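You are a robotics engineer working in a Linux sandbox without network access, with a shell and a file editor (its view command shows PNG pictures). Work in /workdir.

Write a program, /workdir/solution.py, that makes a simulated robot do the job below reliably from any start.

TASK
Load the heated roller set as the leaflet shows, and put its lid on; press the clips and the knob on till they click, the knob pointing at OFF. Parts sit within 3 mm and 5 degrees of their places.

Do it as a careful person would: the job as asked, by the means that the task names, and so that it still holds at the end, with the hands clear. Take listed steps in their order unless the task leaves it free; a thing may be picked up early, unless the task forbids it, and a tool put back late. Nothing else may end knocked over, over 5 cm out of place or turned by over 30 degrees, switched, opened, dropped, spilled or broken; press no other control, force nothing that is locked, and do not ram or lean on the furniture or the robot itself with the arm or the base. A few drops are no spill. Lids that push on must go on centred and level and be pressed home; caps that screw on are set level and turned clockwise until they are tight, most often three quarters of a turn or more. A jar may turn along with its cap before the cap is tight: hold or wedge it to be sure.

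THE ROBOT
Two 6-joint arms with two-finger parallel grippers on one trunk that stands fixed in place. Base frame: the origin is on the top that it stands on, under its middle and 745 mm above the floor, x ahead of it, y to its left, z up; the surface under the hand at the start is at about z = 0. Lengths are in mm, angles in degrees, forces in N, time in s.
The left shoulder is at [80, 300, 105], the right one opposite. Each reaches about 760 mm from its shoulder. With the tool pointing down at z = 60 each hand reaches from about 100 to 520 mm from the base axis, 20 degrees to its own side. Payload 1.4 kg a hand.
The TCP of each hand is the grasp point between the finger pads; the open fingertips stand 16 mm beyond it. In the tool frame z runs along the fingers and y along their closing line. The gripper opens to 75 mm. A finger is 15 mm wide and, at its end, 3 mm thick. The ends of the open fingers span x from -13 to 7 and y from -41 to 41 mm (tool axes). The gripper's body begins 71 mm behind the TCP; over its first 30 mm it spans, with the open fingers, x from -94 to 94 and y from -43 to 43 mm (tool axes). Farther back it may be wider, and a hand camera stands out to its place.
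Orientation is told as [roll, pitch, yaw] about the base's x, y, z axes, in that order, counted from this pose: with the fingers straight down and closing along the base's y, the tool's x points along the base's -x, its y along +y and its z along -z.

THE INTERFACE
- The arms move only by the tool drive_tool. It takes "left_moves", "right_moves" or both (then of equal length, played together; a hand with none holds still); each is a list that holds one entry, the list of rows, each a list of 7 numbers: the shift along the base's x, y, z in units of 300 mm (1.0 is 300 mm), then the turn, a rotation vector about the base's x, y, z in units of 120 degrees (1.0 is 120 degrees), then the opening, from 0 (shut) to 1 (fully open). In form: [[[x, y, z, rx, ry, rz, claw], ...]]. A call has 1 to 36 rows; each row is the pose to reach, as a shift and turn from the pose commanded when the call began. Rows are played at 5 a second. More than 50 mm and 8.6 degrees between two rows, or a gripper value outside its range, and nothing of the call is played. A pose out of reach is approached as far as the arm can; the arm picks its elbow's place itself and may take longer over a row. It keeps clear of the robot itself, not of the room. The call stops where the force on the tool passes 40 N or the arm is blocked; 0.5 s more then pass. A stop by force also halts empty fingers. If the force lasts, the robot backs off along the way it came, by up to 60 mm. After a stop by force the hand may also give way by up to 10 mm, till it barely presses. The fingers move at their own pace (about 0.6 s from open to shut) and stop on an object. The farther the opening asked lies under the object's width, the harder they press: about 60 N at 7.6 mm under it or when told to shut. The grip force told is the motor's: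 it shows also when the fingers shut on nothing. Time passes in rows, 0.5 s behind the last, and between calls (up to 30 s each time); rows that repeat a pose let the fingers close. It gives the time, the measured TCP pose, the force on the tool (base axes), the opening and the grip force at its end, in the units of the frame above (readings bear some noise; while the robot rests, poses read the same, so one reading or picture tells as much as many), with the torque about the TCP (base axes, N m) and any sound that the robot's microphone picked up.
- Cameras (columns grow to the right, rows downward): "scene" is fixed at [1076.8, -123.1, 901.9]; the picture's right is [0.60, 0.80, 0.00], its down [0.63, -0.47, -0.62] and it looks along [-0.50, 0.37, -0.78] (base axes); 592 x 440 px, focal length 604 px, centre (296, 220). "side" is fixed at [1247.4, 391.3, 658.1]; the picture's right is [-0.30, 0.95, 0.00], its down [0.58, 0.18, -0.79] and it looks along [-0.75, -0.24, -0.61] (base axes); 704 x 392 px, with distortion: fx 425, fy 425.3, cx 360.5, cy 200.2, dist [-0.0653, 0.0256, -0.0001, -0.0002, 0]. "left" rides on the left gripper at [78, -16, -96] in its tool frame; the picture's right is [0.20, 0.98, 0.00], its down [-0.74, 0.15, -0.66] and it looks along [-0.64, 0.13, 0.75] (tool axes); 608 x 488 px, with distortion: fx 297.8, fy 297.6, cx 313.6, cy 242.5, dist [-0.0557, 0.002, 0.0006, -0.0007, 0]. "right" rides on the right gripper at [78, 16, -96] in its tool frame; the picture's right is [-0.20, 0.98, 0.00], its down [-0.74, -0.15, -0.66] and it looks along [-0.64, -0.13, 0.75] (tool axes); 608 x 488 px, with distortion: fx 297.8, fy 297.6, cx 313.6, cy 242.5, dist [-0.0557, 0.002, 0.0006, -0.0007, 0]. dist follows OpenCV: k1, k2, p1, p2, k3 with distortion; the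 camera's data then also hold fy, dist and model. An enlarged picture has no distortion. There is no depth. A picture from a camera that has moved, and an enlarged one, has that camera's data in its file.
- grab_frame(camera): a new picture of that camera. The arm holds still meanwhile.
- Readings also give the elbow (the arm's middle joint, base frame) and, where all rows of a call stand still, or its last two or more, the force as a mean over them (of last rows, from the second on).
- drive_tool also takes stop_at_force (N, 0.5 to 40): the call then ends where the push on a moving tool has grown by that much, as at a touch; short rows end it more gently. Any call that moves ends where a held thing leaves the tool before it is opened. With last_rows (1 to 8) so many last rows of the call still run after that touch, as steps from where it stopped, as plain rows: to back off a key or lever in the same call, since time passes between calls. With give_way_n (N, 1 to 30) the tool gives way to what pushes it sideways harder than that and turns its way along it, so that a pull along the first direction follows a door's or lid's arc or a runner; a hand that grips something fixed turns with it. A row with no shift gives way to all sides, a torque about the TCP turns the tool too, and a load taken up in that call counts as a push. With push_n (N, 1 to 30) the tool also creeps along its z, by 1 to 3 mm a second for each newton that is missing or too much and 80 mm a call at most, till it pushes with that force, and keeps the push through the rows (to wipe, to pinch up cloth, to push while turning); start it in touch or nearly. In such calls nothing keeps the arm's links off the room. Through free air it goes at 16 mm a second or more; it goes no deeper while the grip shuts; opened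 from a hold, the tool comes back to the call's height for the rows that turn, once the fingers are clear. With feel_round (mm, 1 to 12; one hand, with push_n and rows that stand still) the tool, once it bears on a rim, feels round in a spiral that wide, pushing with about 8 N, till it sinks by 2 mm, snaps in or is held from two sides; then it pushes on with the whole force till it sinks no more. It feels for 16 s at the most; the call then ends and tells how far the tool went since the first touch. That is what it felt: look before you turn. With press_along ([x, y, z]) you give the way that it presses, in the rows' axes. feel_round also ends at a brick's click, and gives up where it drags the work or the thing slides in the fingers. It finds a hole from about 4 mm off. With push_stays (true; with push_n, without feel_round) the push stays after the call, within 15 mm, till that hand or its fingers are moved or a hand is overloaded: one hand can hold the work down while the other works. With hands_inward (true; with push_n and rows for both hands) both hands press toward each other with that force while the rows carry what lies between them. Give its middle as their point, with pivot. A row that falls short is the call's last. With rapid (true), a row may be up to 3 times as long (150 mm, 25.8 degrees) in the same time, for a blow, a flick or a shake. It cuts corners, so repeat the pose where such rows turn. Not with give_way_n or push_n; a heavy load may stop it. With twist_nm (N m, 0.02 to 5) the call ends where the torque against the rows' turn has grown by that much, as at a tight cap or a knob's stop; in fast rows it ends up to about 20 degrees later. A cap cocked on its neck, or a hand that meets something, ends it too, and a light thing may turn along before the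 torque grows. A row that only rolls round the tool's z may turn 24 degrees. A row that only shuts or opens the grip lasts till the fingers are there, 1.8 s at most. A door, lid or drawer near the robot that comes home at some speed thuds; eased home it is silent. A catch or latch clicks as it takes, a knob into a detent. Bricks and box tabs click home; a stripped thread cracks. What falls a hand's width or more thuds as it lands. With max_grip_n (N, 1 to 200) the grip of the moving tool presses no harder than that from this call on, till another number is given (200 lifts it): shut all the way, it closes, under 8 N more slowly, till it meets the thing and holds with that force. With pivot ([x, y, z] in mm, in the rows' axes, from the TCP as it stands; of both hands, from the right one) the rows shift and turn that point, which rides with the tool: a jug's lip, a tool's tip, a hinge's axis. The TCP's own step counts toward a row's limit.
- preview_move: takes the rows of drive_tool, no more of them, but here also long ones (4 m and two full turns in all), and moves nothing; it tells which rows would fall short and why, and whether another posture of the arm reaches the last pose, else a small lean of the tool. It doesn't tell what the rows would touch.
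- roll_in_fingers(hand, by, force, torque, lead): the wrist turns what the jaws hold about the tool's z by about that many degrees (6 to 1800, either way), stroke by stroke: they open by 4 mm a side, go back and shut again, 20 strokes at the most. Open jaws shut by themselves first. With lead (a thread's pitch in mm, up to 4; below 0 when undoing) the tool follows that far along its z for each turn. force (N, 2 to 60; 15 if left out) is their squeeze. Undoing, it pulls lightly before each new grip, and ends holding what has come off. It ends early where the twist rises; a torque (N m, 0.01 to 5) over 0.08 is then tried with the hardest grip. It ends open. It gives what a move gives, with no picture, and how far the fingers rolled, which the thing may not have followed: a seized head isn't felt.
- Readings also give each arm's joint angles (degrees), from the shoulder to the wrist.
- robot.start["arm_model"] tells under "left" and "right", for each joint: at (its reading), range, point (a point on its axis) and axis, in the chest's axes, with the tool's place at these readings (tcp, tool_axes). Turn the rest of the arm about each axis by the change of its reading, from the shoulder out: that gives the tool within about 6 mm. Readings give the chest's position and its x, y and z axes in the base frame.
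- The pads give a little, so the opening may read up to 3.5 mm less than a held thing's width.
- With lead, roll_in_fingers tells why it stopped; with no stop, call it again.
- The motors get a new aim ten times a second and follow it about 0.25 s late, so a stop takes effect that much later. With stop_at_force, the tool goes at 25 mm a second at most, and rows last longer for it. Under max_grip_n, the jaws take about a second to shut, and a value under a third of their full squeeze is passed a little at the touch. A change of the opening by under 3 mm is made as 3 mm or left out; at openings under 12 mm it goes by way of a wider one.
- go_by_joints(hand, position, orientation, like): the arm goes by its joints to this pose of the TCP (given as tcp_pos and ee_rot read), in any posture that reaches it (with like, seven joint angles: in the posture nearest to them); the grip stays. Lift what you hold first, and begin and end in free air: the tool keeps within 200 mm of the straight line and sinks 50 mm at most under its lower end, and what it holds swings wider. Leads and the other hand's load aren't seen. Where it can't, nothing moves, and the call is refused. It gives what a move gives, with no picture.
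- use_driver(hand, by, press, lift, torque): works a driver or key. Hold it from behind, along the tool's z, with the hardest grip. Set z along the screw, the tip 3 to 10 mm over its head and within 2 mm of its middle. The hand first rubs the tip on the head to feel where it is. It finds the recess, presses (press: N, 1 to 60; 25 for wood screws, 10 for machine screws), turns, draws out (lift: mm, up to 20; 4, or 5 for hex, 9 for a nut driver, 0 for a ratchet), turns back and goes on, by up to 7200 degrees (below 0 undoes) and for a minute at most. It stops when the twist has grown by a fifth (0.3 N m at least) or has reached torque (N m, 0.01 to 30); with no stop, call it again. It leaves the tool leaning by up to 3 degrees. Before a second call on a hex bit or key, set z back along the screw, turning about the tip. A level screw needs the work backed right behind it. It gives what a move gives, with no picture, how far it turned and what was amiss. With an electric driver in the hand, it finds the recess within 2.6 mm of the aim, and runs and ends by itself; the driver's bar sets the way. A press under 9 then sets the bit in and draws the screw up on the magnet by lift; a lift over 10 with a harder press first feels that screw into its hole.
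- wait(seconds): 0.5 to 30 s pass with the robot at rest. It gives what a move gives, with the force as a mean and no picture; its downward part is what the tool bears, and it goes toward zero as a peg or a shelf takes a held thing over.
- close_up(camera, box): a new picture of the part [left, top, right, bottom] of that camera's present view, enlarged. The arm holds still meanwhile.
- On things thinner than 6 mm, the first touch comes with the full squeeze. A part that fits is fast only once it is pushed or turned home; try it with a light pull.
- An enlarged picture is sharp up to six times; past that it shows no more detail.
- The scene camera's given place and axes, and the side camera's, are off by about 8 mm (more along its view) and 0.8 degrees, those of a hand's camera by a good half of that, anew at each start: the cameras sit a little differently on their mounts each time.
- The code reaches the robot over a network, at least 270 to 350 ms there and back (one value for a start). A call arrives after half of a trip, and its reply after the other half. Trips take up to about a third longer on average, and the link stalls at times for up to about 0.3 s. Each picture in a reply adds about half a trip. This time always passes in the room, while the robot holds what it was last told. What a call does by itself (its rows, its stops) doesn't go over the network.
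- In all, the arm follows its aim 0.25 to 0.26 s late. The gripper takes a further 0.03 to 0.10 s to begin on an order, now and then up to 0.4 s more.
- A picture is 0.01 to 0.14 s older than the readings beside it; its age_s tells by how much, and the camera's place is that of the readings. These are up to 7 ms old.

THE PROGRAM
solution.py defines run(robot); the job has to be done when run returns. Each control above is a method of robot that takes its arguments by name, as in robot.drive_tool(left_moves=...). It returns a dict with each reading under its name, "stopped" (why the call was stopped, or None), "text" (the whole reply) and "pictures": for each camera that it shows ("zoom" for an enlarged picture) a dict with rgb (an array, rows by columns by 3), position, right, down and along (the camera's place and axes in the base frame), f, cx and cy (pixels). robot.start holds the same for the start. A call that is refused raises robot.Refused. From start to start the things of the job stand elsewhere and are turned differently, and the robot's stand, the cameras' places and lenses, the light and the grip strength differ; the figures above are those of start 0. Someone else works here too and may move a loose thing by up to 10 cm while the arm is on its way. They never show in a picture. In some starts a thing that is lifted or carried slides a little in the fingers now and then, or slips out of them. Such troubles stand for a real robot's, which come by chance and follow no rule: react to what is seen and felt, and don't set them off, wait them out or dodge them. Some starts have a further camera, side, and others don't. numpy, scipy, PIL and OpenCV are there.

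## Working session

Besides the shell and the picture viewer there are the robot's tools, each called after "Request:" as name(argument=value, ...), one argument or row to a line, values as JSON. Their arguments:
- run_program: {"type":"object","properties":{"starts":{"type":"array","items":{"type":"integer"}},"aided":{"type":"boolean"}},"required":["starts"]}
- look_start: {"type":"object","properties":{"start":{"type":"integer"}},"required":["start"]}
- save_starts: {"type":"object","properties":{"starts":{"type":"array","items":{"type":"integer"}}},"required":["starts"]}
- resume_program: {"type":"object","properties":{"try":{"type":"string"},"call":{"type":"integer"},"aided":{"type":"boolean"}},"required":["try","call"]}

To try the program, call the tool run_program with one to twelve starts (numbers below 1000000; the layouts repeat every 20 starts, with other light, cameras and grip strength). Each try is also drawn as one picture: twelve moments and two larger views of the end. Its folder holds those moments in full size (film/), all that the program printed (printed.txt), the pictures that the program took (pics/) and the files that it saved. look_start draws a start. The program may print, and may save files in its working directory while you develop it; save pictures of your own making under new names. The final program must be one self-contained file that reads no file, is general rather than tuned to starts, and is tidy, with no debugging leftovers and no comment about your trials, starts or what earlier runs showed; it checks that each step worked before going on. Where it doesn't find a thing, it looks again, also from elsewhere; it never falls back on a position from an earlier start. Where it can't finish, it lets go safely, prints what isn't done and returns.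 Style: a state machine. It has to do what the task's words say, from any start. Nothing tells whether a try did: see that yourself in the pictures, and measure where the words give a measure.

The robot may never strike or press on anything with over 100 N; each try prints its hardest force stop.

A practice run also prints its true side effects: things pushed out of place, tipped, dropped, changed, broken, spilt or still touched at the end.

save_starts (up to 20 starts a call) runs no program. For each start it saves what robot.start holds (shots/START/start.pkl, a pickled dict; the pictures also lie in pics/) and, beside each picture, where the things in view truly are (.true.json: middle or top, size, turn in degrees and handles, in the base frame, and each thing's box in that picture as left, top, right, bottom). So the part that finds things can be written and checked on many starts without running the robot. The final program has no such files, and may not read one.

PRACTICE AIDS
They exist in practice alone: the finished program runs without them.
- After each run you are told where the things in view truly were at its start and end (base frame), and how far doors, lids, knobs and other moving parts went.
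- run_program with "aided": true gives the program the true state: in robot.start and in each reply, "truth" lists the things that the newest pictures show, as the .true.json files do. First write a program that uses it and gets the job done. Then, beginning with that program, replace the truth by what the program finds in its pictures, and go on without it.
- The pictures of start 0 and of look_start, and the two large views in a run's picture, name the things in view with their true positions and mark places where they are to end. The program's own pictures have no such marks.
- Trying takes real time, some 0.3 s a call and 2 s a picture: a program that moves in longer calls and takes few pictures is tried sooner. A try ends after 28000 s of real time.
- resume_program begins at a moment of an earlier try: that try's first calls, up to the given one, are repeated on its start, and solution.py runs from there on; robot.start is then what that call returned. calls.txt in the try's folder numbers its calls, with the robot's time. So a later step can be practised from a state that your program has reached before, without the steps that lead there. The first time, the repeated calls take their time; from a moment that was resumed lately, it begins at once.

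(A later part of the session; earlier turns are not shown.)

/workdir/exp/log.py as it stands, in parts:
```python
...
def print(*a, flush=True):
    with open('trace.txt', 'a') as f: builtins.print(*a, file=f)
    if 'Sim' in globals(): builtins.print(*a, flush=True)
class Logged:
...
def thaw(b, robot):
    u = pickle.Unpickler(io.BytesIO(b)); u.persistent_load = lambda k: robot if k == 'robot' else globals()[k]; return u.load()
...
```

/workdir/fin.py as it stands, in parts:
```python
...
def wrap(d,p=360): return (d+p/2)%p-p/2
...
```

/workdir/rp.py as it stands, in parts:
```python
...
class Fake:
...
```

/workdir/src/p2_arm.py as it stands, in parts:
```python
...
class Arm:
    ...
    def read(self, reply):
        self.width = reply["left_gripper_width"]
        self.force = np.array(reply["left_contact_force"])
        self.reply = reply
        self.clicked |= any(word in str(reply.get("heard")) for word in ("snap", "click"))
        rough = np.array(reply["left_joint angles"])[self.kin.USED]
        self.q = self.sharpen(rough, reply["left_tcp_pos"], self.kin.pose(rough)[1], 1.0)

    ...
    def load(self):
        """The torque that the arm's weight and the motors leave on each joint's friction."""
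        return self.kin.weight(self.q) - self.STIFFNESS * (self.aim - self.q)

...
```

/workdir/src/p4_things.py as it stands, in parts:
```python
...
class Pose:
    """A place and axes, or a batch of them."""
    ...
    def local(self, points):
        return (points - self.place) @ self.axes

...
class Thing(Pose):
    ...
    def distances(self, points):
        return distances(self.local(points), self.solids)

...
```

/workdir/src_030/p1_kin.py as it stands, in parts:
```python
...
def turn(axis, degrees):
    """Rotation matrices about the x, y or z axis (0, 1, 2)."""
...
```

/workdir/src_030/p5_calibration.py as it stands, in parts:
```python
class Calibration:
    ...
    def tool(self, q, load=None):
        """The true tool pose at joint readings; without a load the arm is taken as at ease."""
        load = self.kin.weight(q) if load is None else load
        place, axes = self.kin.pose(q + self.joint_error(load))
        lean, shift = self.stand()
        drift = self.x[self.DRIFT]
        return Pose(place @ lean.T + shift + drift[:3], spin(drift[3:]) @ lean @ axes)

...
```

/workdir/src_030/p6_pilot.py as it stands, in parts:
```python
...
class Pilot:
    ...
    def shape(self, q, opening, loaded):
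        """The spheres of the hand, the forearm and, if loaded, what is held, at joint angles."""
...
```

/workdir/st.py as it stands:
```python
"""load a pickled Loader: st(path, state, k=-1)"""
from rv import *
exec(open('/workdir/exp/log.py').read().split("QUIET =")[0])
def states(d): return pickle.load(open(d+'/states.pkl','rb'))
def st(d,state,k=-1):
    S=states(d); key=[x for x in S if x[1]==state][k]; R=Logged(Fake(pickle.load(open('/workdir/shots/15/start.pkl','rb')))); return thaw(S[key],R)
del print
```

```bash
cd /workdir && cat src/p6_pilot.py && grep -n "class FallenRoller" -A62 src/p4_things.py
```

```text
class Hand(Pose):
    """The gripper's shape in tool axes, and its true pose."""

    # Sections through a finger: z, least x, greatest x, thickness.
    FINGER = np.array([[16, -5, 5, 3], [11, -9, 6, 4], [6, -13, 6.5, 5.2], [-4, -22, 8, 7.7],
                       [-15, -31, 9.5, 10.5], [-28, -41, 11, 14], [-42, -52, 13, 17.5],
                       [-62, -90, 16, 23]])
    TIP = 16.0
    LENS, CAMERA = np.array([-0.64, 0.13, 0.75]), np.array([86, -17.5, -105])

    def finger(self, opening, side):
        return np.array([[[x, side * (opening / 2 + y), z] for y in (0, thickness)
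                          for x in np.linspace(least, most, 4)]
                         for z, least, most, thickness in self.FINGER])

    def outlines(self, opening):
        """Convex bodies that hide the scene from the hand's camera."""
        fingers = [self.finger(opening, side) for side in (-1, 1)]
        body = np.array(list(product((-90, 18), (-62, 62), (-60, -90))))
        pieces = [finger[span] for finger in fingers for span in (slice(0, 4), slice(3, 8))]
        return [self.world(piece.reshape(-1, 3)) for piece in pieces + [body]]

    def spheres(self, opening):
        """Middles, radii, and how much a millimetre of room counts at each."""
        fingers = np.concatenate([self.finger(opening, side) for side in (-1, 1)], 1)
        body = product(np.linspace(-90, 12, 5), np.linspace(-40, 40, 5), (-70, -100))
        cube = np.array(list(product((-11, 0, 11), repeat=3))) @ turn(1, -40).T
        stalk = np.linspace([-5, 0, -125], self.CAMERA, 7)
        groups = [(fingers[:5].reshape(-1, 3), 0, 4), (fingers[5:].reshape(-1, 3), 0, 1),
                  (list(body), 4, 1), (self.CAMERA + cube, 4, 1), (stalk, 7, 1),
                  ([[-44, 0, -125]], 32, 1), ([[-44, 0, -166]], 36, 1)]
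        return np.array([[*middle, radius, worth] for middles, radius, worth in groups
                         for middle in middles])


class Pilot:
    """Moves the hand among the things in true poses, and looks at them."""

    ROOM_WANTED = 15.0
    JOINT_SETS = np.array(list(product((0, 1), repeat=6)))

    def __init__(self, robot):
        self.robot, self.arm, self.hand, self.heater = robot, Arm(robot), Hand(), Heater()
        self.kin = self.arm.kin
        self.calibration = Calibration(self.kin, robot.start, self.heater)
        self.bench = Thing([box((-500, 1500), (-900, 900), (-100, MAT)),
                            box((-200, 75), (-300, 300), (0, 110)), cylinder(0, 0, 55, (0, 900)),
                            cylinder(*self.kin.base[:2], 76, (0, 150))])
        self.leaflet = Thing([box((-185, 260), (-400, -120), (0, 110)),
                              box((-185, 260), (-400, -160), (110, 350))])
        self.leaflet.attach(self.heater)
        self.things = []
        self.sync()

    @property
    def held(self):
        return [thing for thing in self.things if thing.carrier is self.hand]

    def sync(self):
        """Brings the hand and all that is carried up to date."""
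        self.hand.move_to(self.calibration.tool(self.arm.q, self.arm.load()))
        for thing in self.things + [self.leaflet]:
            if thing.carrier:
                thing.move_to(thing.carrier @ thing.hold)

    def picture(self, point=None, half=0):
        """The whole view of the hand's camera, or so many mm round a point, enlarged."""
        lens = self.robot.start["pictures"]["left"]
        size = np.array(lens["rgb"].shape[1::-1])
        middle = span = size / 2
        if half:
            x, y, depth = self.calibration.camera(self.hand).local(point)
            span = span * np.clip(lens["f"] * half / depth / span[1], 0.2, 1)
            middle = np.array([lens["cx"], lens["cy"]]) + lens["f"] * np.array([x, y]) / depth
            middle = np.clip(middle, span, size - span)
        frame = np.r_[middle - span, middle + span].astype(int).tolist()
        picture = self.robot.close_up(camera="left", box=frame)["pictures"]["zoom"]
        self.arm.q = self.arm.sharpen(self.arm.q, *self.calibration.reported_tool(picture), 0.05)
        view = View(picture, self.arm.q, self.arm.load(), self.arm.width)
        self.calibration.travel(view.q)
        self.place_view(view)
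        return view

    def place_view(self, view):
        self.calibration.place_view(view)
        self.sync()
        view.mask(self.hand.outlines(view.width))

    def look(self):
        """Takes a picture and, where it shows the heater, corrects the calibration by it."""
        view, calibration = self.picture(), self.calibration
        view.heater_due = len(landmarks(self.heater, view, self.things)[0]) > 70
        view.heater_seen = calibration.update(view, self.things, widest=8)
        if view.heater_due and not view.heater_seen:
            view.heater_seen = self.refit(view, 4, farthest=10)
        self.place_view(view)
        return view

    def refit(self, view, doubt, farthest=np.inf):
        """Fits the heater anew, as if it might have shifted by some mm; tells whether it fits."""
        calibration = self.calibration
        state, cov, before = calibration.x.copy(), calibration.cov.copy(), self.heater.place
        calibration.doubt_heater(doubt)
        fits = calibration.update(view, self.things, align_colours(calibration, view, self.things))
        fits = fits and norm(self.heater.place - before) < farthest
        if not fits:
            calibration.x, calibration.cov = state, cov
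        self.place_view(view)
        return fits

    def shape(self, q, opening, loaded):
        """The spheres of the hand, the forearm and, if loaded, what is held, at joint angles."""
        spheres = self.hand.spheres(opening)
        for thing in self.held if loaded else []:
            skin = thing.hold.world(thing.skin)
            spheres = np.vstack([spheres, np.c_[skin, np.tile([0, 1.5], (len(skin), 1))]])
        tool = self.calibration.tool(q)
        middles = tool.place[:, None] + spheres[:, :3] @ np.swapaxes(tool.axes, 1, 2)
        joints, lines = self.kin.chain(q)[:2]
        motor = joints[:, 4:5] + 45 * lines[:, 4:5]
        forearm = np.linspace(joints[:, 3], joints[:, 2], 4, axis=1)
        return (np.concatenate([middles, motor, forearm], 1),
                np.r_[spheres[:, 3], 34, 42, 36, 36, 45], np.r_[spheres[:, 4], np.ones(5)])

    def room(self, q, opening=None, loaded=True, without=()):
        """How far the hand keeps from everything at each row of joint angles, 30 at the most."""
        opening = self.arm.width if opening is None else opening
        middles, radii, worth = self.shape(q, opening, loaded)
        shoulder, elbow = np.moveaxis(self.kin.chain(q)[0][:, None, 1:3], 2, 0)
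        along = ((middles - shoulder) * (elbow - shoulder)).sum(-1) / self.kin.links[0] ** 2
        gaps = norm(middles - shoulder - np.clip(along, 0, 1)[..., None] * (elbow - shoulder)) - 35
        gaps[:, -4:] = 80
        for thing in [self.bench, self.leaflet] + self.things:
            if thing.carrier is not self.hand and thing not in without:
                local = thing.local(middles)
                outside = np.maximum(thing.bounds[0] - local, local - thing.bounds[1]).max(-1)
                near = outside < radii + 30 / worth
                gaps[near] = np.minimum(gaps[near], distances(local[near], thing.solids))
        return np.minimum(((gaps - radii) * worth).min(1), 30)

    def ease(self, q):
        """How comfortable postures are: nothing for a straight wrist and a bent elbow."""
        return -(0.05 * abs(q[..., 4] - 90) + 0.03 * abs(q[..., 5])
                 + 0.5 * np.maximum(0, 48 - q[..., 2]))

    def rate(self, poses, rise, opening, loaded=False):
        """Scores poses that the hand comes down to from a rise above; below 0 is no good."""
        (low, short), (high, high_short) = (self.calibration.solve(poses + up * Z)
                                            for up in (0, rise))
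        fine = (np.maximum(short, high_short) < 0.1) & (np.minimum(low, high)[..., 2] > 34)
        scores = np.full(fine.shape, -100.0)
        if fine.any():
            room = np.minimum(*(self.room(q[fine], opening, loaded) for q in (low, high)))
            comfort = np.minimum(self.ease(low[fine]), self.ease(high[fine]))
            scores[fine] = np.where(room > 4, np.minimum(room, 22) + 30 + comfort, room - 5)
        return scores

    def drive(self, rows, push=0 * Z, learn=False):
        stopped = self.arm.follow(rows, push, learn)
        self.sync()
        if stopped:
            raise Interrupted(f"the arm was stopped: {stopped}")

    def raised(self, q, level):
        """A path up from q, till the hand and what it holds are above a level.

        It is straight, though the hand tilts where the wrist bends no farther. Where that
        is out of reach, the arm rises by its shoulder.
        """
        middles, radii, _ = self.shape(q[None], self.arm.width, True)
        rises = np.linspace(0, max(0, level - (middles[0, :, 2] - radii).min()), 8)[:, None]
        line = self.calibration.tool(q) + rises * Z
        tilted = self.calibration.tool(self.calibration.solve(line)[0]).axes
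        path = self.calibration.solve(Pose(line.place, tilted))[0]
        return path if path[-1, 2] > 26 else q - rises / 10 * SHOULDER

    def rise(self, level, speed=14):
        self.drive(self.arm.paced(self.raised(self.arm.q, level), speed))

    def is_clear(self, path):
        """Whether a path has the room wanted, or gains it quickly from its ends."""
        room = self.room(path)
        gone = np.r_[0, np.cumsum(norm(np.diff(self.kin.pose(path)[0], axis=0)))]
        wanted = np.minimum(np.minimum(room[0] + 0.4 * gone, room[-1] + 0.4 * (gone[-1] - gone)),
                            self.ROOM_WANTED)
        return (room > wanted - 1).all()

    def route(self, goal):
        """The rows of a clear way to joint angles: up as far as needed, across, and down.

        With a load the soft arm dips as it starts, so it goes higher and more slowly.
        """
        levels, pace = ((165, 135, 95, 0), 0.45) if self.arm.payload else ((0, 65, 95, 135, 175), 1)
        ends = self.kin.pose(np.array([self.arm.q, goal]))[1]
        halfway = Rotation.from_matrix(ends).mean().as_matrix()
        homes = self.calibration.solve(Pose(self.kin.base + [[270, -90, 250], [310, -70, 250]],
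                                            [halfway, hand_axes(-13, 35)]))[0]
        for detour, level in product(([], [homes[0]], [homes[1]]), levels):
            up, down = self.raised(self.arm.q, level), self.raised(goal, level)[::-1]
            stops = [up[-1], *detour, down[0]]
            across = np.vstack([np.linspace(a, b, int(abs(b - a).max() / 3) + 3)
                                for a, b in zip(stops, stops[1:])])
            upright = all(self.room(leg).min() > min(self.room(leg[[end]])[0], 5) - 2
                          for leg, end in ((up, 0), (down, -1)))
            if upright and self.is_clear(across):
                return [self.arm.paced(leg, pace * speed, ease=True)
                        for leg, speed in ((up, 25), (across, 40), (down, 22))
                        if abs(leg[-1] - leg[0]).max() > 0.3] + [goal]
        return None

    def travel(self, goal):
        if not self.arm.aim_known:
            self.rise(135)
            self.arm.anchor(self.arm.q)
        rows = self.route(goal)
        if rows is None:
            raise Interrupted("there is no clear way")
        self.drive(np.vstack(rows), learn=not self.arm.payload)

    def go(self, pose):
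        self.travel(self.calibration.solve(pose)[0])

    def slide(self, pose, speed=12, push=0 * Z):
        """Goes straight to a pose."""
        now, shares = self.calibration.tool(self.arm.q), np.linspace(0, 1, 8)[:, None]
        swings = Rotation.from_rotvec(shares * spin_of(pose.axes @ now.axes.T), degrees=True)
        line = Pose(now.place + shares * (pose.place - now.place), swings.as_matrix() @ now.axes)
        self.drive(self.arm.paced(self.calibration.solve(line)[0], speed, ease=True), push)

    def settle(self, pose, point=0 * Z, within=0.6, tries=5, lever=0.35, height=0.35):
        """Brings a point on the tool to its place for a pose, by as few joints as will do.

        Gives by how much it is still off.
        """
        care = np.array([1, 1, height, 0.35, 0.35, lever])

        def miss(now):
            return care * np.r_[pose.world(point) - now.world(point),
                                spin_of(pose.axes @ now.axes.T)]

        for used in range(tries + 1):
            off = norm(miss(self.hand)[[0, 1, 2, 5]])
            if off < within * (1 + 0.15 * used) or used == tries:
                return off
            now = self.calibration.tool(self.arm.q)
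            true = self.arm.q + self.calibration.joint_error(self.kin.weight(self.arm.q))
            moves = care[:, None] * self.kin.jacobian(true, now.world(point))
            moves = moves * self.JOINT_SETS[:, None]
            back = np.swapaxes(moves, 1, 2)
            steps = np.linalg.solve(back @ moves + 0.1 * np.eye(6), back @ miss(now)[:, None])
            scatter = norm(norm(back) * self.arm.SCATTER)
            costs = (norm(miss(now) - (moves @ steps)[..., 0]) ** 2 + 0.3 * scatter ** 2
                     + 0.1 * norm(steps[..., 0]) ** 2)
            self.drive([self.arm.q + steps[costs[1:].argmin() + 1, :, 0]], learn=tries > 1)

    def drag(self, shift):
        """Draws what the fingers hold over the bench, pulling as hard as it takes."""
        start, way, force = self.hand + 0, shift / norm(shift), 9.0
        for _ in range(16):
            gone = (self.hand.place - start.place) @ way
            step = min(10, norm(shift) - gone)
            if step < 2.5 or force > 26:
                break
            self.slide(start + (gone + step) * way, speed=4, push=force * way)
            force += 0.3 * (gone + step - (self.hand.place - start.place) @ way)
        self.drive([self.arm.q])

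    def sink(self):
        """Goes down till what is held rests on something."""
        start = self.hand + 0
        for depth in range(10, int(start.place[2]), 10):
            self.slide(start + -depth * Z, speed=6)
            if self.hand.place[2] > start.place[2] - depth + 7:
                break

    def grip(self, opening):
        self.arm.grip(opening)
        self.sync()

    def look_at(self, target, heading, lean, distance=230):
        """Looks at a point, as nearly from a heading, lean and distance as reach and room allow."""
        changes = np.array(list(product(range(-60, 61, 15), range(-24, 41, 8), (-40, 0, 40, 90))))
        axes = hand_axes(heading + changes[:, 0], lean + changes[:, 1])
        sight = turn(1, 20) @ self.hand.LENS
        spots = self.calibration.mount_place + (distance + changes[:, 2:]) * sight
        q, short = self.calibration.solve(Pose(target - (axes @ spots[..., None])[..., 0], axes))
        order = [i for i in np.argsort(norm(changes / [20, 8, 45])) if short[i] < 0.1]
        for first in range(0, len(order), 30):
            batch = q[order[first:first + 30]]
            roomy = batch[self.room(batch) > 22]
            if len(roomy):
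                self.travel(roomy[0])
                break
        return self.look()
276:class FallenRoller(Roller):
277-    """A roller that lies on its side, with either end its top.
278-
279-    It is taken only to get it out of a tight place: across its length, or else by its ends.
280-    """
281-
282-    SYMMETRY, TURN_STEP, GRASP = 180, 15, np.array([0, 0, Roller.HEIGHT / 2])
283-    held_badly, squeeze = True, Part.squeeze
284-
285-    def __init__(self, size, by_ends=False):
286-        super().__init__(size)
287-        self.stance, self.by_ends = self.on_its_side, by_ends
288-        if by_ends:
289-            self.width = self.HEIGHT
290-
291-    def grasps(self):
292-        leans, ways = np.meshgrid(range(-40, 61, 10), range(6), indexing="ij")
293-        spins = 180 * (ways % 2) + 90 * self.by_ends
294-        along = 22 * (ways // 2 - 1) * (not self.by_ends)
295-        places = self.world(self.GRASP + along[..., None] * Z) + (self.CLEAR - self.radius) * Z
296-        poses = Pose(places, hand_axes(bearing(self.axes[:, 2]) + spins, leans))
297-        return self.inverse() @ poses, spins, 0.35 * abs(leans) + 0.2 * abs(along)
298-
299-    def edges(self, eye):
300-        edges = super().edges(eye)
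301-        return edges[edges[:, 9] != BRIGHT]
302-
303-
304-class Clip(Part):
305-    """Its jaws face each other along x; the slot between them runs along y.
306-
307-    It is taken across its jaws only to get it out of a tight place.
308-    """
309-
310-    name, width = "clip", 24.0
311-    SYMMETRY, FLATS, GIVE, CLICKS = 180, 90, 13, True
312-    GRASP, LEANS = np.array([-4, 0, 33]), range(16, 61, 4)
313-    SPINS = [end + skew for end in (0, 180) for skew in (-22, -11, 0, 11, 22, 90)]
314-    HOVER, ENTRY, ENGAGED, DEPTHS, RELEASE = 30, 21, 14.3, (6, 12), 3
315-    PRESS = Pose([-3, 0, 40], hand_axes(0, 13))
316-    JAW = [(3.2, 17.5), (3.2, 4), (5, 0), (10.4, 0), (10.4, 9), (8.5, 17), (8.25, 36), (6, 36),
317-           (2, 22.4)]
318-    PROFILE = np.vstack([JAW, np.flip(JAW, 0) * [-1, 1]])
319-    SECTION = cv2.fillPoly(np.zeros((400, 400), np.uint8), [np.int32(4 * PROFILE + [200, 128])], 1)
320-
321-    def __init__(self):
322-        super().__init__([box((-10, 10), (-12, 12), (0, 14)),
323-                          box((-8.4, 8.4), (-12, 12), (14, 36))])
324-
325-    @property
326-    def held_badly(self):
327-        return super().held_badly or abs(self.hold.axes[1, 0]) > 0.7
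328-
329-    def grasps(self):
330-        poses, spins, drawbacks = super().grasps()
331-        return poses, spins, drawbacks + 60 * (spins % 180 == 90)
332-
333-    def edges(self, eye):
334-        """The edges beside which the eye sees past the clip."""
335-        edges = prism(self.PROFILE, 12, 2.2, DARK, eye)
336-        across = np.cross(edges[:, :3] - eye, edges[:, 3:6])
337-        across *= (np.sign((across * edges[:, 6:9]).sum(1)) / (norm(across) + 1e-9))[:, None]
338-        sights = edges[:, :3] + 1.5 * across - eye
```

```bash
cd /workdir && cat > k31.py <<'EOF'
from st import *
np.set_printoptions(precision=1,suppress=True,linewidth=200,sign=' ')
run='031_start65'
L=pickle.load(open(f'runs/{run}/log.pkl','rb')); S=states('runs/'+run)
for key,calls in (((272,'recover'),range(266,274)),((289,'recover'),range(282,291)),((305,'grasp'),range(299,308))):
    ld=thaw(S[key],Logged(Fake(pickle.load(open('/workdir/shots/15/start.pkl','rb')))))
    cal=ld.pilot.calibration; kin=ld.pilot.kin; H=ld.heater
    print(key,'goal',(ld.part@ld.grasp_pose).place,'gap',ld.gap,type(ld.part).__name__,getattr(ld.part,'by_ends',None))
    for t in ld.things:
        if isinstance(t,Roller) and not t.carrier: print('   ',t.name,H.local(t.middle),t.axes[:,2])
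    for i in calls:
        l=L[i]
        if 'left_joint angles' not in l: continue
        q=np.array(l['left_joint angles'])[kin.USED]; h=cal.tool(q)
        mid,rad,w=ld.pilot.shape(q[None],l['left_gripper_width'],False)
        best=[]
        for t in [ld.pilot.bench]+ld.things:
            d=t.distances(mid[0])-rad; best.append((round(d.min(),1),getattr(t,'name',type(t).__name__),int(d.argmin())))
        print(i,l['call'][:5],h.place,'F',l['left_contact_force'],'w',l['left_gripper_width'],sorted(best)[:3])
    Hs=[t for l in L[:calls[-1]] for t in l.get('truth',[]) if t['name']=='roller heater'][-1]; Ht=Pose([*Hs['centre'][:2],0],turn(2,wrap(Hs['yaw']-180)))
    for i in calls:
        if 'truth' in L[i]: print(i,[(t['name'][:3],Ht.local(np.array(t['centre'])),t['tilt']) for t in L[i]['truth'] if 'roller' in t['name'][4:] and t['centre'][2]<60])
EOF
timeout 300 python3 k31.py 2>&1 | cut -c1-330; ls runs/031_start65/pics | sort -n | head -8; grep -n "zoom\|close" runs/031_start65/calls.txt | sed -n 1,3p; sed -n 262,276p runs/031_start65/calls.txt | cut -c1-140
```

```text
(272, 'recover') goal [ 350.3  184.1   27.6] gap 8 FallenRoller True
    small roller [-205.8   74.7   38. ] [ 0.  0.  1.]
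    small roller [-337.   -57.2   40. ] [-0.  0.  1.]
    small roller [-270.8    6.9   38.3] [ 0.  0.  1.]
    small roller [-336.4  140.2   40.3] [-0.  0.  1.]
    medium roller [-195.3   51.3   20.6] [ 0.7  0.7 -0. ]
266 drive [ 354.   184.4   72.2] F [-0.3, -0.3, -1.0] w 70.0 [(5.9, 'small roller', 187), (8.8, 'Heater', 15), (18.6, 'small roller', 75)]
268 drive [ 350.9  184.9   58.8] F [-0.1, -0.3, -2.2] w 70.0 [(2.9, 'small roller', 196), (3.1, 'Heater', 12), (12.5, 'medium roller', 3)]
269 drive [ 353.2  183.7   51.7] F [-17.5, 8.7, 17.9] w 69.4 [(0.3, 'Heater', 12), (5.1, 'small roller', 178), (7.5, 'medium roller', 19)]
271 drive [ 353.2  184.    51.2] F [-22.3, 7.6, 17.6] w 69.4 [(0.3, 'Heater', 12), (4.9, 'small roller', 178), (6.9, 'medium roller', 19)]
272 drive [ 353.3  183.4   54.9] F [-5.2, 1.1, 3.8] w 69.7 [(0.0, 'Heater', 12), (5.3, 'small roller', 178), (10.1, 'medium roller', 3)]
273 drive [ 351.7  182.    55.4] F [-6.8, 2.8, 4.6] w 74.5 [(-0.2, 'Heater', 12), (4.8, 'small roller', 178), (12.4, 'medium roller', 3)]
266 [('med', array([-194.9,   50.6,   22. ]), 90), ('sma', array([-338.5,  139.1,   40. ]), 0), ('sma', array([-206.3,   73.4,   40. ]), 0), ('sma', array([-271.2,    7.3,   40. ]), 0), ('sma', array([-337. ,  -58.9,   40. ]), 0)]
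267 [('med', array([-194.9,   50.6,   22. ]), 90), ('sma', array([-338.5,  139.1,   40. ]), 0), ('sma', array([-206.3,   73.4,   40. ]), 0), ('sma', array([-271.2,    7.3,   40. ]), 0), ('sma', array([-337. ,  -58.9,   40. ]), 0)]
268 [('med', array([-194.9,   50.6,   22. ]), 90), ('sma', array([-338.5,  139.1,   40. ]), 0), ('sma', array([-206.3,   73.4,   40. ]), 0), ('sma', array([-271.2,    7.3,   40. ]), 0), ('sma', array([-337. ,  -58.9,   40. ]), 0)]
269 [('med', array([-194.9,   50.6,   22. ]), 90), ('sma', array([-338.5,  139.1,   40. ]), 0), ('sma', array([-206.3,   73.4,   40. ]), 0), ('sma', array([-271.2,    7.3,   40. ]), 0), ('sma', array([-337. ,  -58.9,   40. ]), 0)]
270 [('med', array([-194.9,   50.6,   22. ]), 90), ('sma', array([-338.5,  139.1,   40. ]), 0), ('sma', array([-206.3,   73.4,   40. ]), 0), ('sma', array([-271.2,    7.3,   40. ]), 0), ('sma', array([-337. ,  -58.9,   40. ]), 0)]
271 [('med', array([-194.9,   50.6,   22. ]), 90), ('sma', array([-338.5,  139.1,   40. ]), 0), ('sma', array([-206.3,   73.4,   40. ]), 0), ('sma', array([-271.2,    7.3,   40. ]), 0), ('sma', array([-337. ,  -58.9,   40. ]), 0)]
272 [('med', array([-194.9,   50.6,   22. ]), 90), ('sma', array([-338.5,  139.1,   40. ]), 0), ('sma', array([-206.3,   73.4,   40. ]), 0), ('sma', array([-271.2,    7.3,   40. ]), 0), ('sma', array([-337. ,  -58.9,   40. ]), 0)]
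273 [('med', array([-194.9,   50.6,   22. ]), 90), ('sma', array([-338.5,  139.1,   40. ]), 0), ('sma', array([-206.3,   73.4,   40. ]), 0), ('sma', array([-271.2,    7.3,   40. ]), 0), ('sma', array([-337. ,  -58.9,   40. ]), 0)]
(289, 'recover') goal [ 350.1  183.6   27.6] gap 8 FallenRoller True
    small roller [-206.3   74.1   38. ] [ 0.  0.  1.]
    small roller [-336.4  -57.4   40.4] [-0. -0.  1.]
    small roller [-272.3    6.9   38.5] [ 0.  0.  1.]
    small roller [-336.6  140.3   40.3] [-0.  0.  1.]
    medium roller [-195.7   50.8   20.6] [ 0.7  0.7 -0. ]
282 drive [ 353.   183.3   67.2] F [0.1, 1.2, -1.0] w 69.7 [(5.5, 'small roller', 187), (6.0, 'Heater', 15), (17.1, 'small roller', 75)]
284 drive [ 351.   184.5   59.4] F [-0.8, 0.7, -1.7] w 69.7 [(3.1, 'small roller', 196), (3.3, 'Heater', 12), (12.3, 'medium roller', 3)]
285 drive [ 350.3  182.9   58. ] F [0.8, 0.5, -0.8] w 69.7 [(3.3, 'small roller', 196), (3.4, 'Heater', 12), (12.1, 'medium roller', 3)]
286 drive [ 352.2  182.5   50.1] F [-14.9, 8.5, 18.8] w 69.0 [(1.2, 'Heater', 12), (5.0, 'small roller', 178), (6.1, 'medium roller', 19)]
288 drive [ 352.3  182.7   49.9] F [-22.0, 7.3, 15.8] w 69.0 [(1.2, 'Heater', 12), (5.0, 'small roller', 178), (5.6, 'medium roller', 19)]
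289 drive [ 352.7  181.8   53.7] F [-3.5, 0.8, 4.6] w 69.7 [(0.5, 'Heater', 12), (5.7, 'small roller', 178), (9.1, 'medium roller', 19)]
290 drive [ 350.9  180.5   53.9] F [-5.5, 3.2, 4.1] w 74.5 [(0.5, 'Heater', 12), (4.9, 'small roller', 178), (11.7, 'medium roller', 27)]
282 [('med', array([-194.9,   50.6,   22. ]), 90), ('sma', array([-338.5,  139.1,   40. ]), 0), ('sma', array([-206.3,   73.4,   40. ]), 0), ('sma', array([-271.2,    7.3,   40. ]), 0), ('sma', array([-337. ,  -58.9,   40. ]), 0)]
283 [('med', array([-194.9,   50.6,   22. ]), 90), ('sma', array([-338.5,  139.1,   40. ]), 0), ('sma', array([-206.3,   73.4,   40. ]), 0), ('sma', array([-271.2,    7.3,   40. ]), 0), ('sma', array([-337. ,  -58.9,   40. ]), 0)]
284 [('med', array([-194.9,   50.6,   22. ]), 90), ('sma', array([-338.5,  139.1,   40. ]), 0), ('sma', array([-206.3,   73.4,   40. ]), 0), ('sma', array([-271.2,    7.3,   40. ]), 0), ('sma', array([-337. ,  -58.9,   40. ]), 0)]
285 [('med', array([-194.9,   50.6,   22. ]), 90), ('sma', array([-338.5,  139.1,   40. ]), 0), ('sma', array([-206.3,   73.4,   40. ]), 0), ('sma', array([-271.2,    7.3,   40. ]), 0), ('sma', array([-337. ,  -58.9,   40. ]), 0)]
286 [('med', array([-194.9,   50.6,   22. ]), 90), ('sma', array([-338.5,  139.1,   40. ]), 0), ('sma', array([-206.3,   73.4,   40. ]), 0), ('sma', array([-271.2,    7.3,   40. ]), 0), ('sma', array([-337. ,  -58.9,   40. ]), 0)]
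287 [('med', array([-194.9,   50.6,   22. ]), 90), ('sma', array([-338.5,  139.1,   40. ]), 0), ('sma', array([-206.3,   73.4,   40. ]), 0), ('sma', array([-271.2,    7.3,   40. ]), 0), ('sma', array([-337. ,  -58.9,   40. ]), 0)]
288 [('med', array([-194.9,   50.6,   22. ]), 90), ('sma', array([-338.5,  139.1,   40. ]), 0), ('sma', array([-206.3,   73.4,   40. ]), 0), ('sma', array([-271.2,    7.3,   40. ]), 0), ('sma', array([-337. ,  -58.9,   40. ]), 0)]
289 [('med', array([-194.9,   50.6,   22. ]), 90), ('sma', array([-338.5,  139.1,   40. ]), 0), ('sma', array([-206.3,   73.4,   40. ]), 0), ('sma', array([-271.2,    7.3,   40. ]), 0), ('sma', array([-337. ,  -58.9,   40. ]), 0)]
290 [('med', array([-194.9,   50.6,   22. ]), 90), ('sma', array([-338.5,  138.1,   40. ]), 0), ('sma', array([-206.3,   73.4,   40. ]), 0), ('sma', array([-271.2,    7.3,   40. ]), 0), ('sma', array([-337. ,  -58.9,   40. ]), 0)]
(305, 'grasp') goal [ 349.   185.    29.8] gap 8 FallenRoller True
    small roller [-205.    73.6   40.3] [ 0.  0.  1.]
    small roller [-336.6  -57.5   40.2] [ 0. -0.  1.]
    small roller [-271.2    7.8   40.6] [ 0.  0.  1.]
    small roller [-336.7  140.4   40.3] [-0.  0.  1.]
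    medium roller [-196.9   52.3   22.8] [ 0.8  0.6 -0. ]
299 drive [ 354.1  183.6   70.4] F [2.7, 0.7, -0.9] w 69.7 [(6.4, 'small roller', 187), (7.3, 'Heater', 15), (17.4, 'small roller', 75)]
301 drive [ 351.1  184.4   58.3] F [2.5, 1.3, 0.1] w 69.7 [(3.0, 'Heater', 12), (3.1, 'small roller', 196), (10.2, 'medium roller', 11)]
302 drive [ 353.2  183.2   31.2] F [1.7, 1.3, -1.2] w 69.7 [(0.2, 'Heater', 12), (0.6, 'medium roller', 19), (5.8, 'small roller', 178)]
304 drive [ 349.   184.3   28.9] F [1.1, -0.1, -1.1] w 69.7 [(2.6, 'medium roller', 59), (3.7, 'Heater', 60), (3.7, 'small roller', 178)]
305 drive [ 348.6  184.4   27.7] F [2.1, 0.5, -1.8] w 69.7 [(2.7, 'medium roller', 59), (3.6, 'Heater', 60), (3.9, 'Thing', 7)]
306 drive [ 348.6  184.4   27.7] F [2.8, 0.0, 0.6] w 63.2 [(-0.6, 'medium roller', 59), (3.9, 'Thing', 196), (5.6, 'small roller', 178)]
307 drive [ 345.   185.7   51. ] F [-2.1, 0.3, -1.9] w 63.2 [(1.9, 'medium roller', 11), (2.0, 'small roller', 178), (9.8, 'Heater', 12)]
299 [('med', array([-194.9,   50.6,   22. ]), 90), ('sma', array([-338.5,  138.1,   40. ]), 0), ('sma', array([-206.3,   73.4,   40. ]), 0), ('sma', array([-271.2,    7.3,   40. ]), 0), ('sma', array([-337. ,  -58.9,   40. ]), 0)]
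300 [('med', array([-194.9,   50.6,   22. ]), 90), ('sma', array([-338.5,  138.1,   40. ]), 0), ('sma', array([-206.3,   73.4,   40. ]), 0), ('sma', array([-271.2,    7.3,   40. ]), 0), ('sma', array([-337. ,  -58.9,   40. ]), 0)]
301 [('med', array([-194.9,   50.6,   22. ]), 90), ('sma', array([-338.5,  138.1,   40. ]), 0), ('sma', array([-206.3,   73.4,   40. ]), 0), ('sma', array([-271.2,    7.3,   40. ]), 0), ('sma', array([-337. ,  -58.9,   40. ]), 0)]
302 [('med', array([-194.9,   50.6,   22. ]), 90), ('sma', array([-338.5,  138.1,   40. ]), 0), ('sma', array([-206.3,   73.4,   40. ]), 0), ('sma', array([-271.2,    7.3,   40. ]), 0), ('sma', array([-337. ,  -58.9,   40. ]), 0)]
303 [('med', array([-194.9,   50.6,   22. ]), 90), ('sma', array([-338.5,  138.1,   40. ]), 0), ('sma', array([-206.3,   73.4,   40. ]), 0), ('sma', array([-271.2,    7.3,   40. ]), 0), ('sma', array([-337. ,  -58.9,   40. ]), 0)]
304 [('med', array([-194.9,   50.6,   22. ]), 90), ('sma', array([-338.5,  138.1,   40. ]), 0), ('sma', array([-206.3,   73.4,   40. ]), 0), ('sma', array([-271.2,    7.3,   40. ]), 0), ('sma', array([-337. ,  -58.9,   40. ]), 0)]
305 [('med', array([-194.9,   50.6,   22. ]), 90), ('sma', array([-338.5,  138.1,   40. ]), 0), ('sma', array([-206.3,   73.4,   40. ]), 0), ('sma', array([-271.2,    7.3,   40. ]), 0), ('sma', array([-337. ,  -58.9,   40. ]), 0)]
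306 [('med', array([-195.9,   49.6,   22. ]), 90), ('sma', array([-338.5,  138.1,   40. ]), 0), ('sma', array([-206.3,   73.4,   40. ]), 0), ('sma', array([-271.2,    7.3,   40. ]), 0), ('sma', array([-337. ,  -58.9,   40. ]), 0)]
307 [('med', array([-199.9,   50.5,   46. ]), 90), ('sma', array([-338.5,  138.1,   40. ]), 0), ('sma', array([-209.3,   75.4,   40. ]), 1), ('sma', array([-271.2,    7.3,   40. ]), 0), ('sma', array([-337. ,  -58.9,   40. ]), 0)]
307_zoom.json
307_zoom.png
309_zoom.json
309_zoom.png
312_zoom.json
312_zoom.png
321_zoom.json
321_zoom.png
4:4 6.8 s close_up
6:6 10.6 s close_up
8:8 13.9 s close_up
262 554.1 s close_up
263 559.0 s drive_tool
264 559.4 s close_up
265 560.2 s close_up
266 567.2 s drive_tool
267 567.6 s close_up
268 569.9 s drive_tool
269 572.5 s drive_tool
270 572.8 s close_up
271 575.0 s drive_tool
272 576.8 s drive_tool
273 578.0 s drive_tool
274 581.3 s drive_tool
275 583.2 s drive_tool
276 584.3 s go_by_joints
```

```bash
cd /workdir && cat k28.py | head -30; timeout 550 python3 k28.py 2>&1 | grep -i -E "left the tool|slip" | cut -c1-200 | head -50
```

```text
import pickle,sys,glob,re,numpy as np
np.set_printoptions(precision=0,suppress=True,linewidth=220)
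n=0
for d in sorted(glob.glob('runs/0[23]*')):
    try: L=pickle.load(open(d+'/log.pkl','rb')); tr=open(d+'/trace.txt').read()
    except Exception: continue
    n+=len(L)>400
    for m in re.finditer(r'STOPPED (\d+) (.*)',tr):
        k=int(m[1]); st=re.findall(r'\[(\d+) \d+s\] (\w+)',tr[:m.start()])[-1]
        if 'left the tool' not in m[2]: print(d[5:],k,st,m[2][:80]); continue
        pre=[l for l in L[:k] if 'things' in l][-1]['things']; 
        T0=[l['truth'] for l in L[:k] if l.get('truth')]; T1=[l['truth'] for l in L[k+3:k+8] if l.get('truth')]
        odd=[(t['name'],np.array(t['centre']),round(t['yaw']),round(t['tilt'])) for t in (T1[-1] if T1 else []) if t['tilt']>5]
        print(d[5:],k,st,m[2][8:18],'rows',len(L[k]['args']['left_moves'][0]),'tcp',np.array(L[k]['left_tcp_pos']),'w before',L[k-1]['left_gripper_width'],odd,'|',open(d+'/printed.txt').read()[-12:].strip())
print(n)
```

```bash
cd /workdir && timeout 550 python3 k28.py 2>&1 | grep -E "rows|^[0-9]+$" | cut -c1-220 | head -40
```

```text
025_start36 77 ('76', 'carry') in row 6 ( rows 17 tcp [342. 185. 151.] w before 31.9 [] | fingers ']
026_start42 58 ('57', 'carry') in row 6 ( rows 19 tcp [291. 178. 134.] w before 32.0 [('large roller', array([317., 221.,  26.]), 126, 90)] | 'left 17']
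029_start33 86 ('85', 'carry') in row 6 ( rows 19 tcp [298. 197. 138.] w before 32.0 [] | 'left 16']
030_start51 521 ('520', 'align') in row 7 ( rows 36 tcp [243.  90. 191.] w before 26.9 [] | , 'left 0']
030_start54 64 ('63', 'hook') in row 8 ( rows 14 tcp [576. 221. 193.] w before 31.8 [] | , 'left 0']
030_start65 200 ('198', 'grasp') in row 6 ( rows 8 tcp [335. 136.  91.] w before 26.2 [('medium roller', array([351., 179.,  22.]), 138, 90)] | 'left 11']
030_start75 136 ('134', 'grasp') in row 6 ( rows 8 tcp [277. 284.  85.] w before 26.5 [] | , 'left 0']
41
```

```bash
cd /workdir && cat > k32.py <<'EOF'
import pickle,glob,re,numpy as np
# height of the hand after the slide in approach, against its height at the grasp
out=[]
for d in sorted(glob.glob('runs/03*')):
    tr=open(d+'/trace.txt').read()
    for m in re.finditer(r'\[(\d+) \d+s\] approach\n((?:  .*\n)+)\[(\d+) \d+s\] grasp',tr):
        looks=re.findall(r'look #(\d+).*at \[\s*(\S+)\s+(\S+)\s+(\S+)\s*\]',m[2])
        L=None
        out.append((d,int(m[1]),int(looks[-1][0]),int(m[3])))
import collections
dz=[]
for d in sorted({o[0] for o in out}):
    L=pickle.load(open(d+'/log.pkl','rb'))
    for _,a,b,c in [o for o in out if o[0]==d]:
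        p=[l['left_tcp_pos'] for l in L[:b+1] if 'left_tcp_pos' in l][-1]; q=[l['left_tcp_pos'] for l in L[:c+1] if 'left_tcp_pos' in l][-1]
        dz.append(np.array(p)-q)
dz=np.array(dz); print(len(dz)); print(np.percentile(dz,[0,1,5,50,95,99,100],axis=0).round(1))
EOF
timeout 300 python3 k32.py
```

```text
248
[[ -4.5  -5.  -10.7]
 [ -3.1  -3.6  -5.4]
 [ -1.4  -2.3  -2.5]
 [  0.4  -0.2   0.4]
 [  3.3   1.4   4. ]
 [  4.4   2.2   7. ]
 [  5.2   2.8   8.9]]
```

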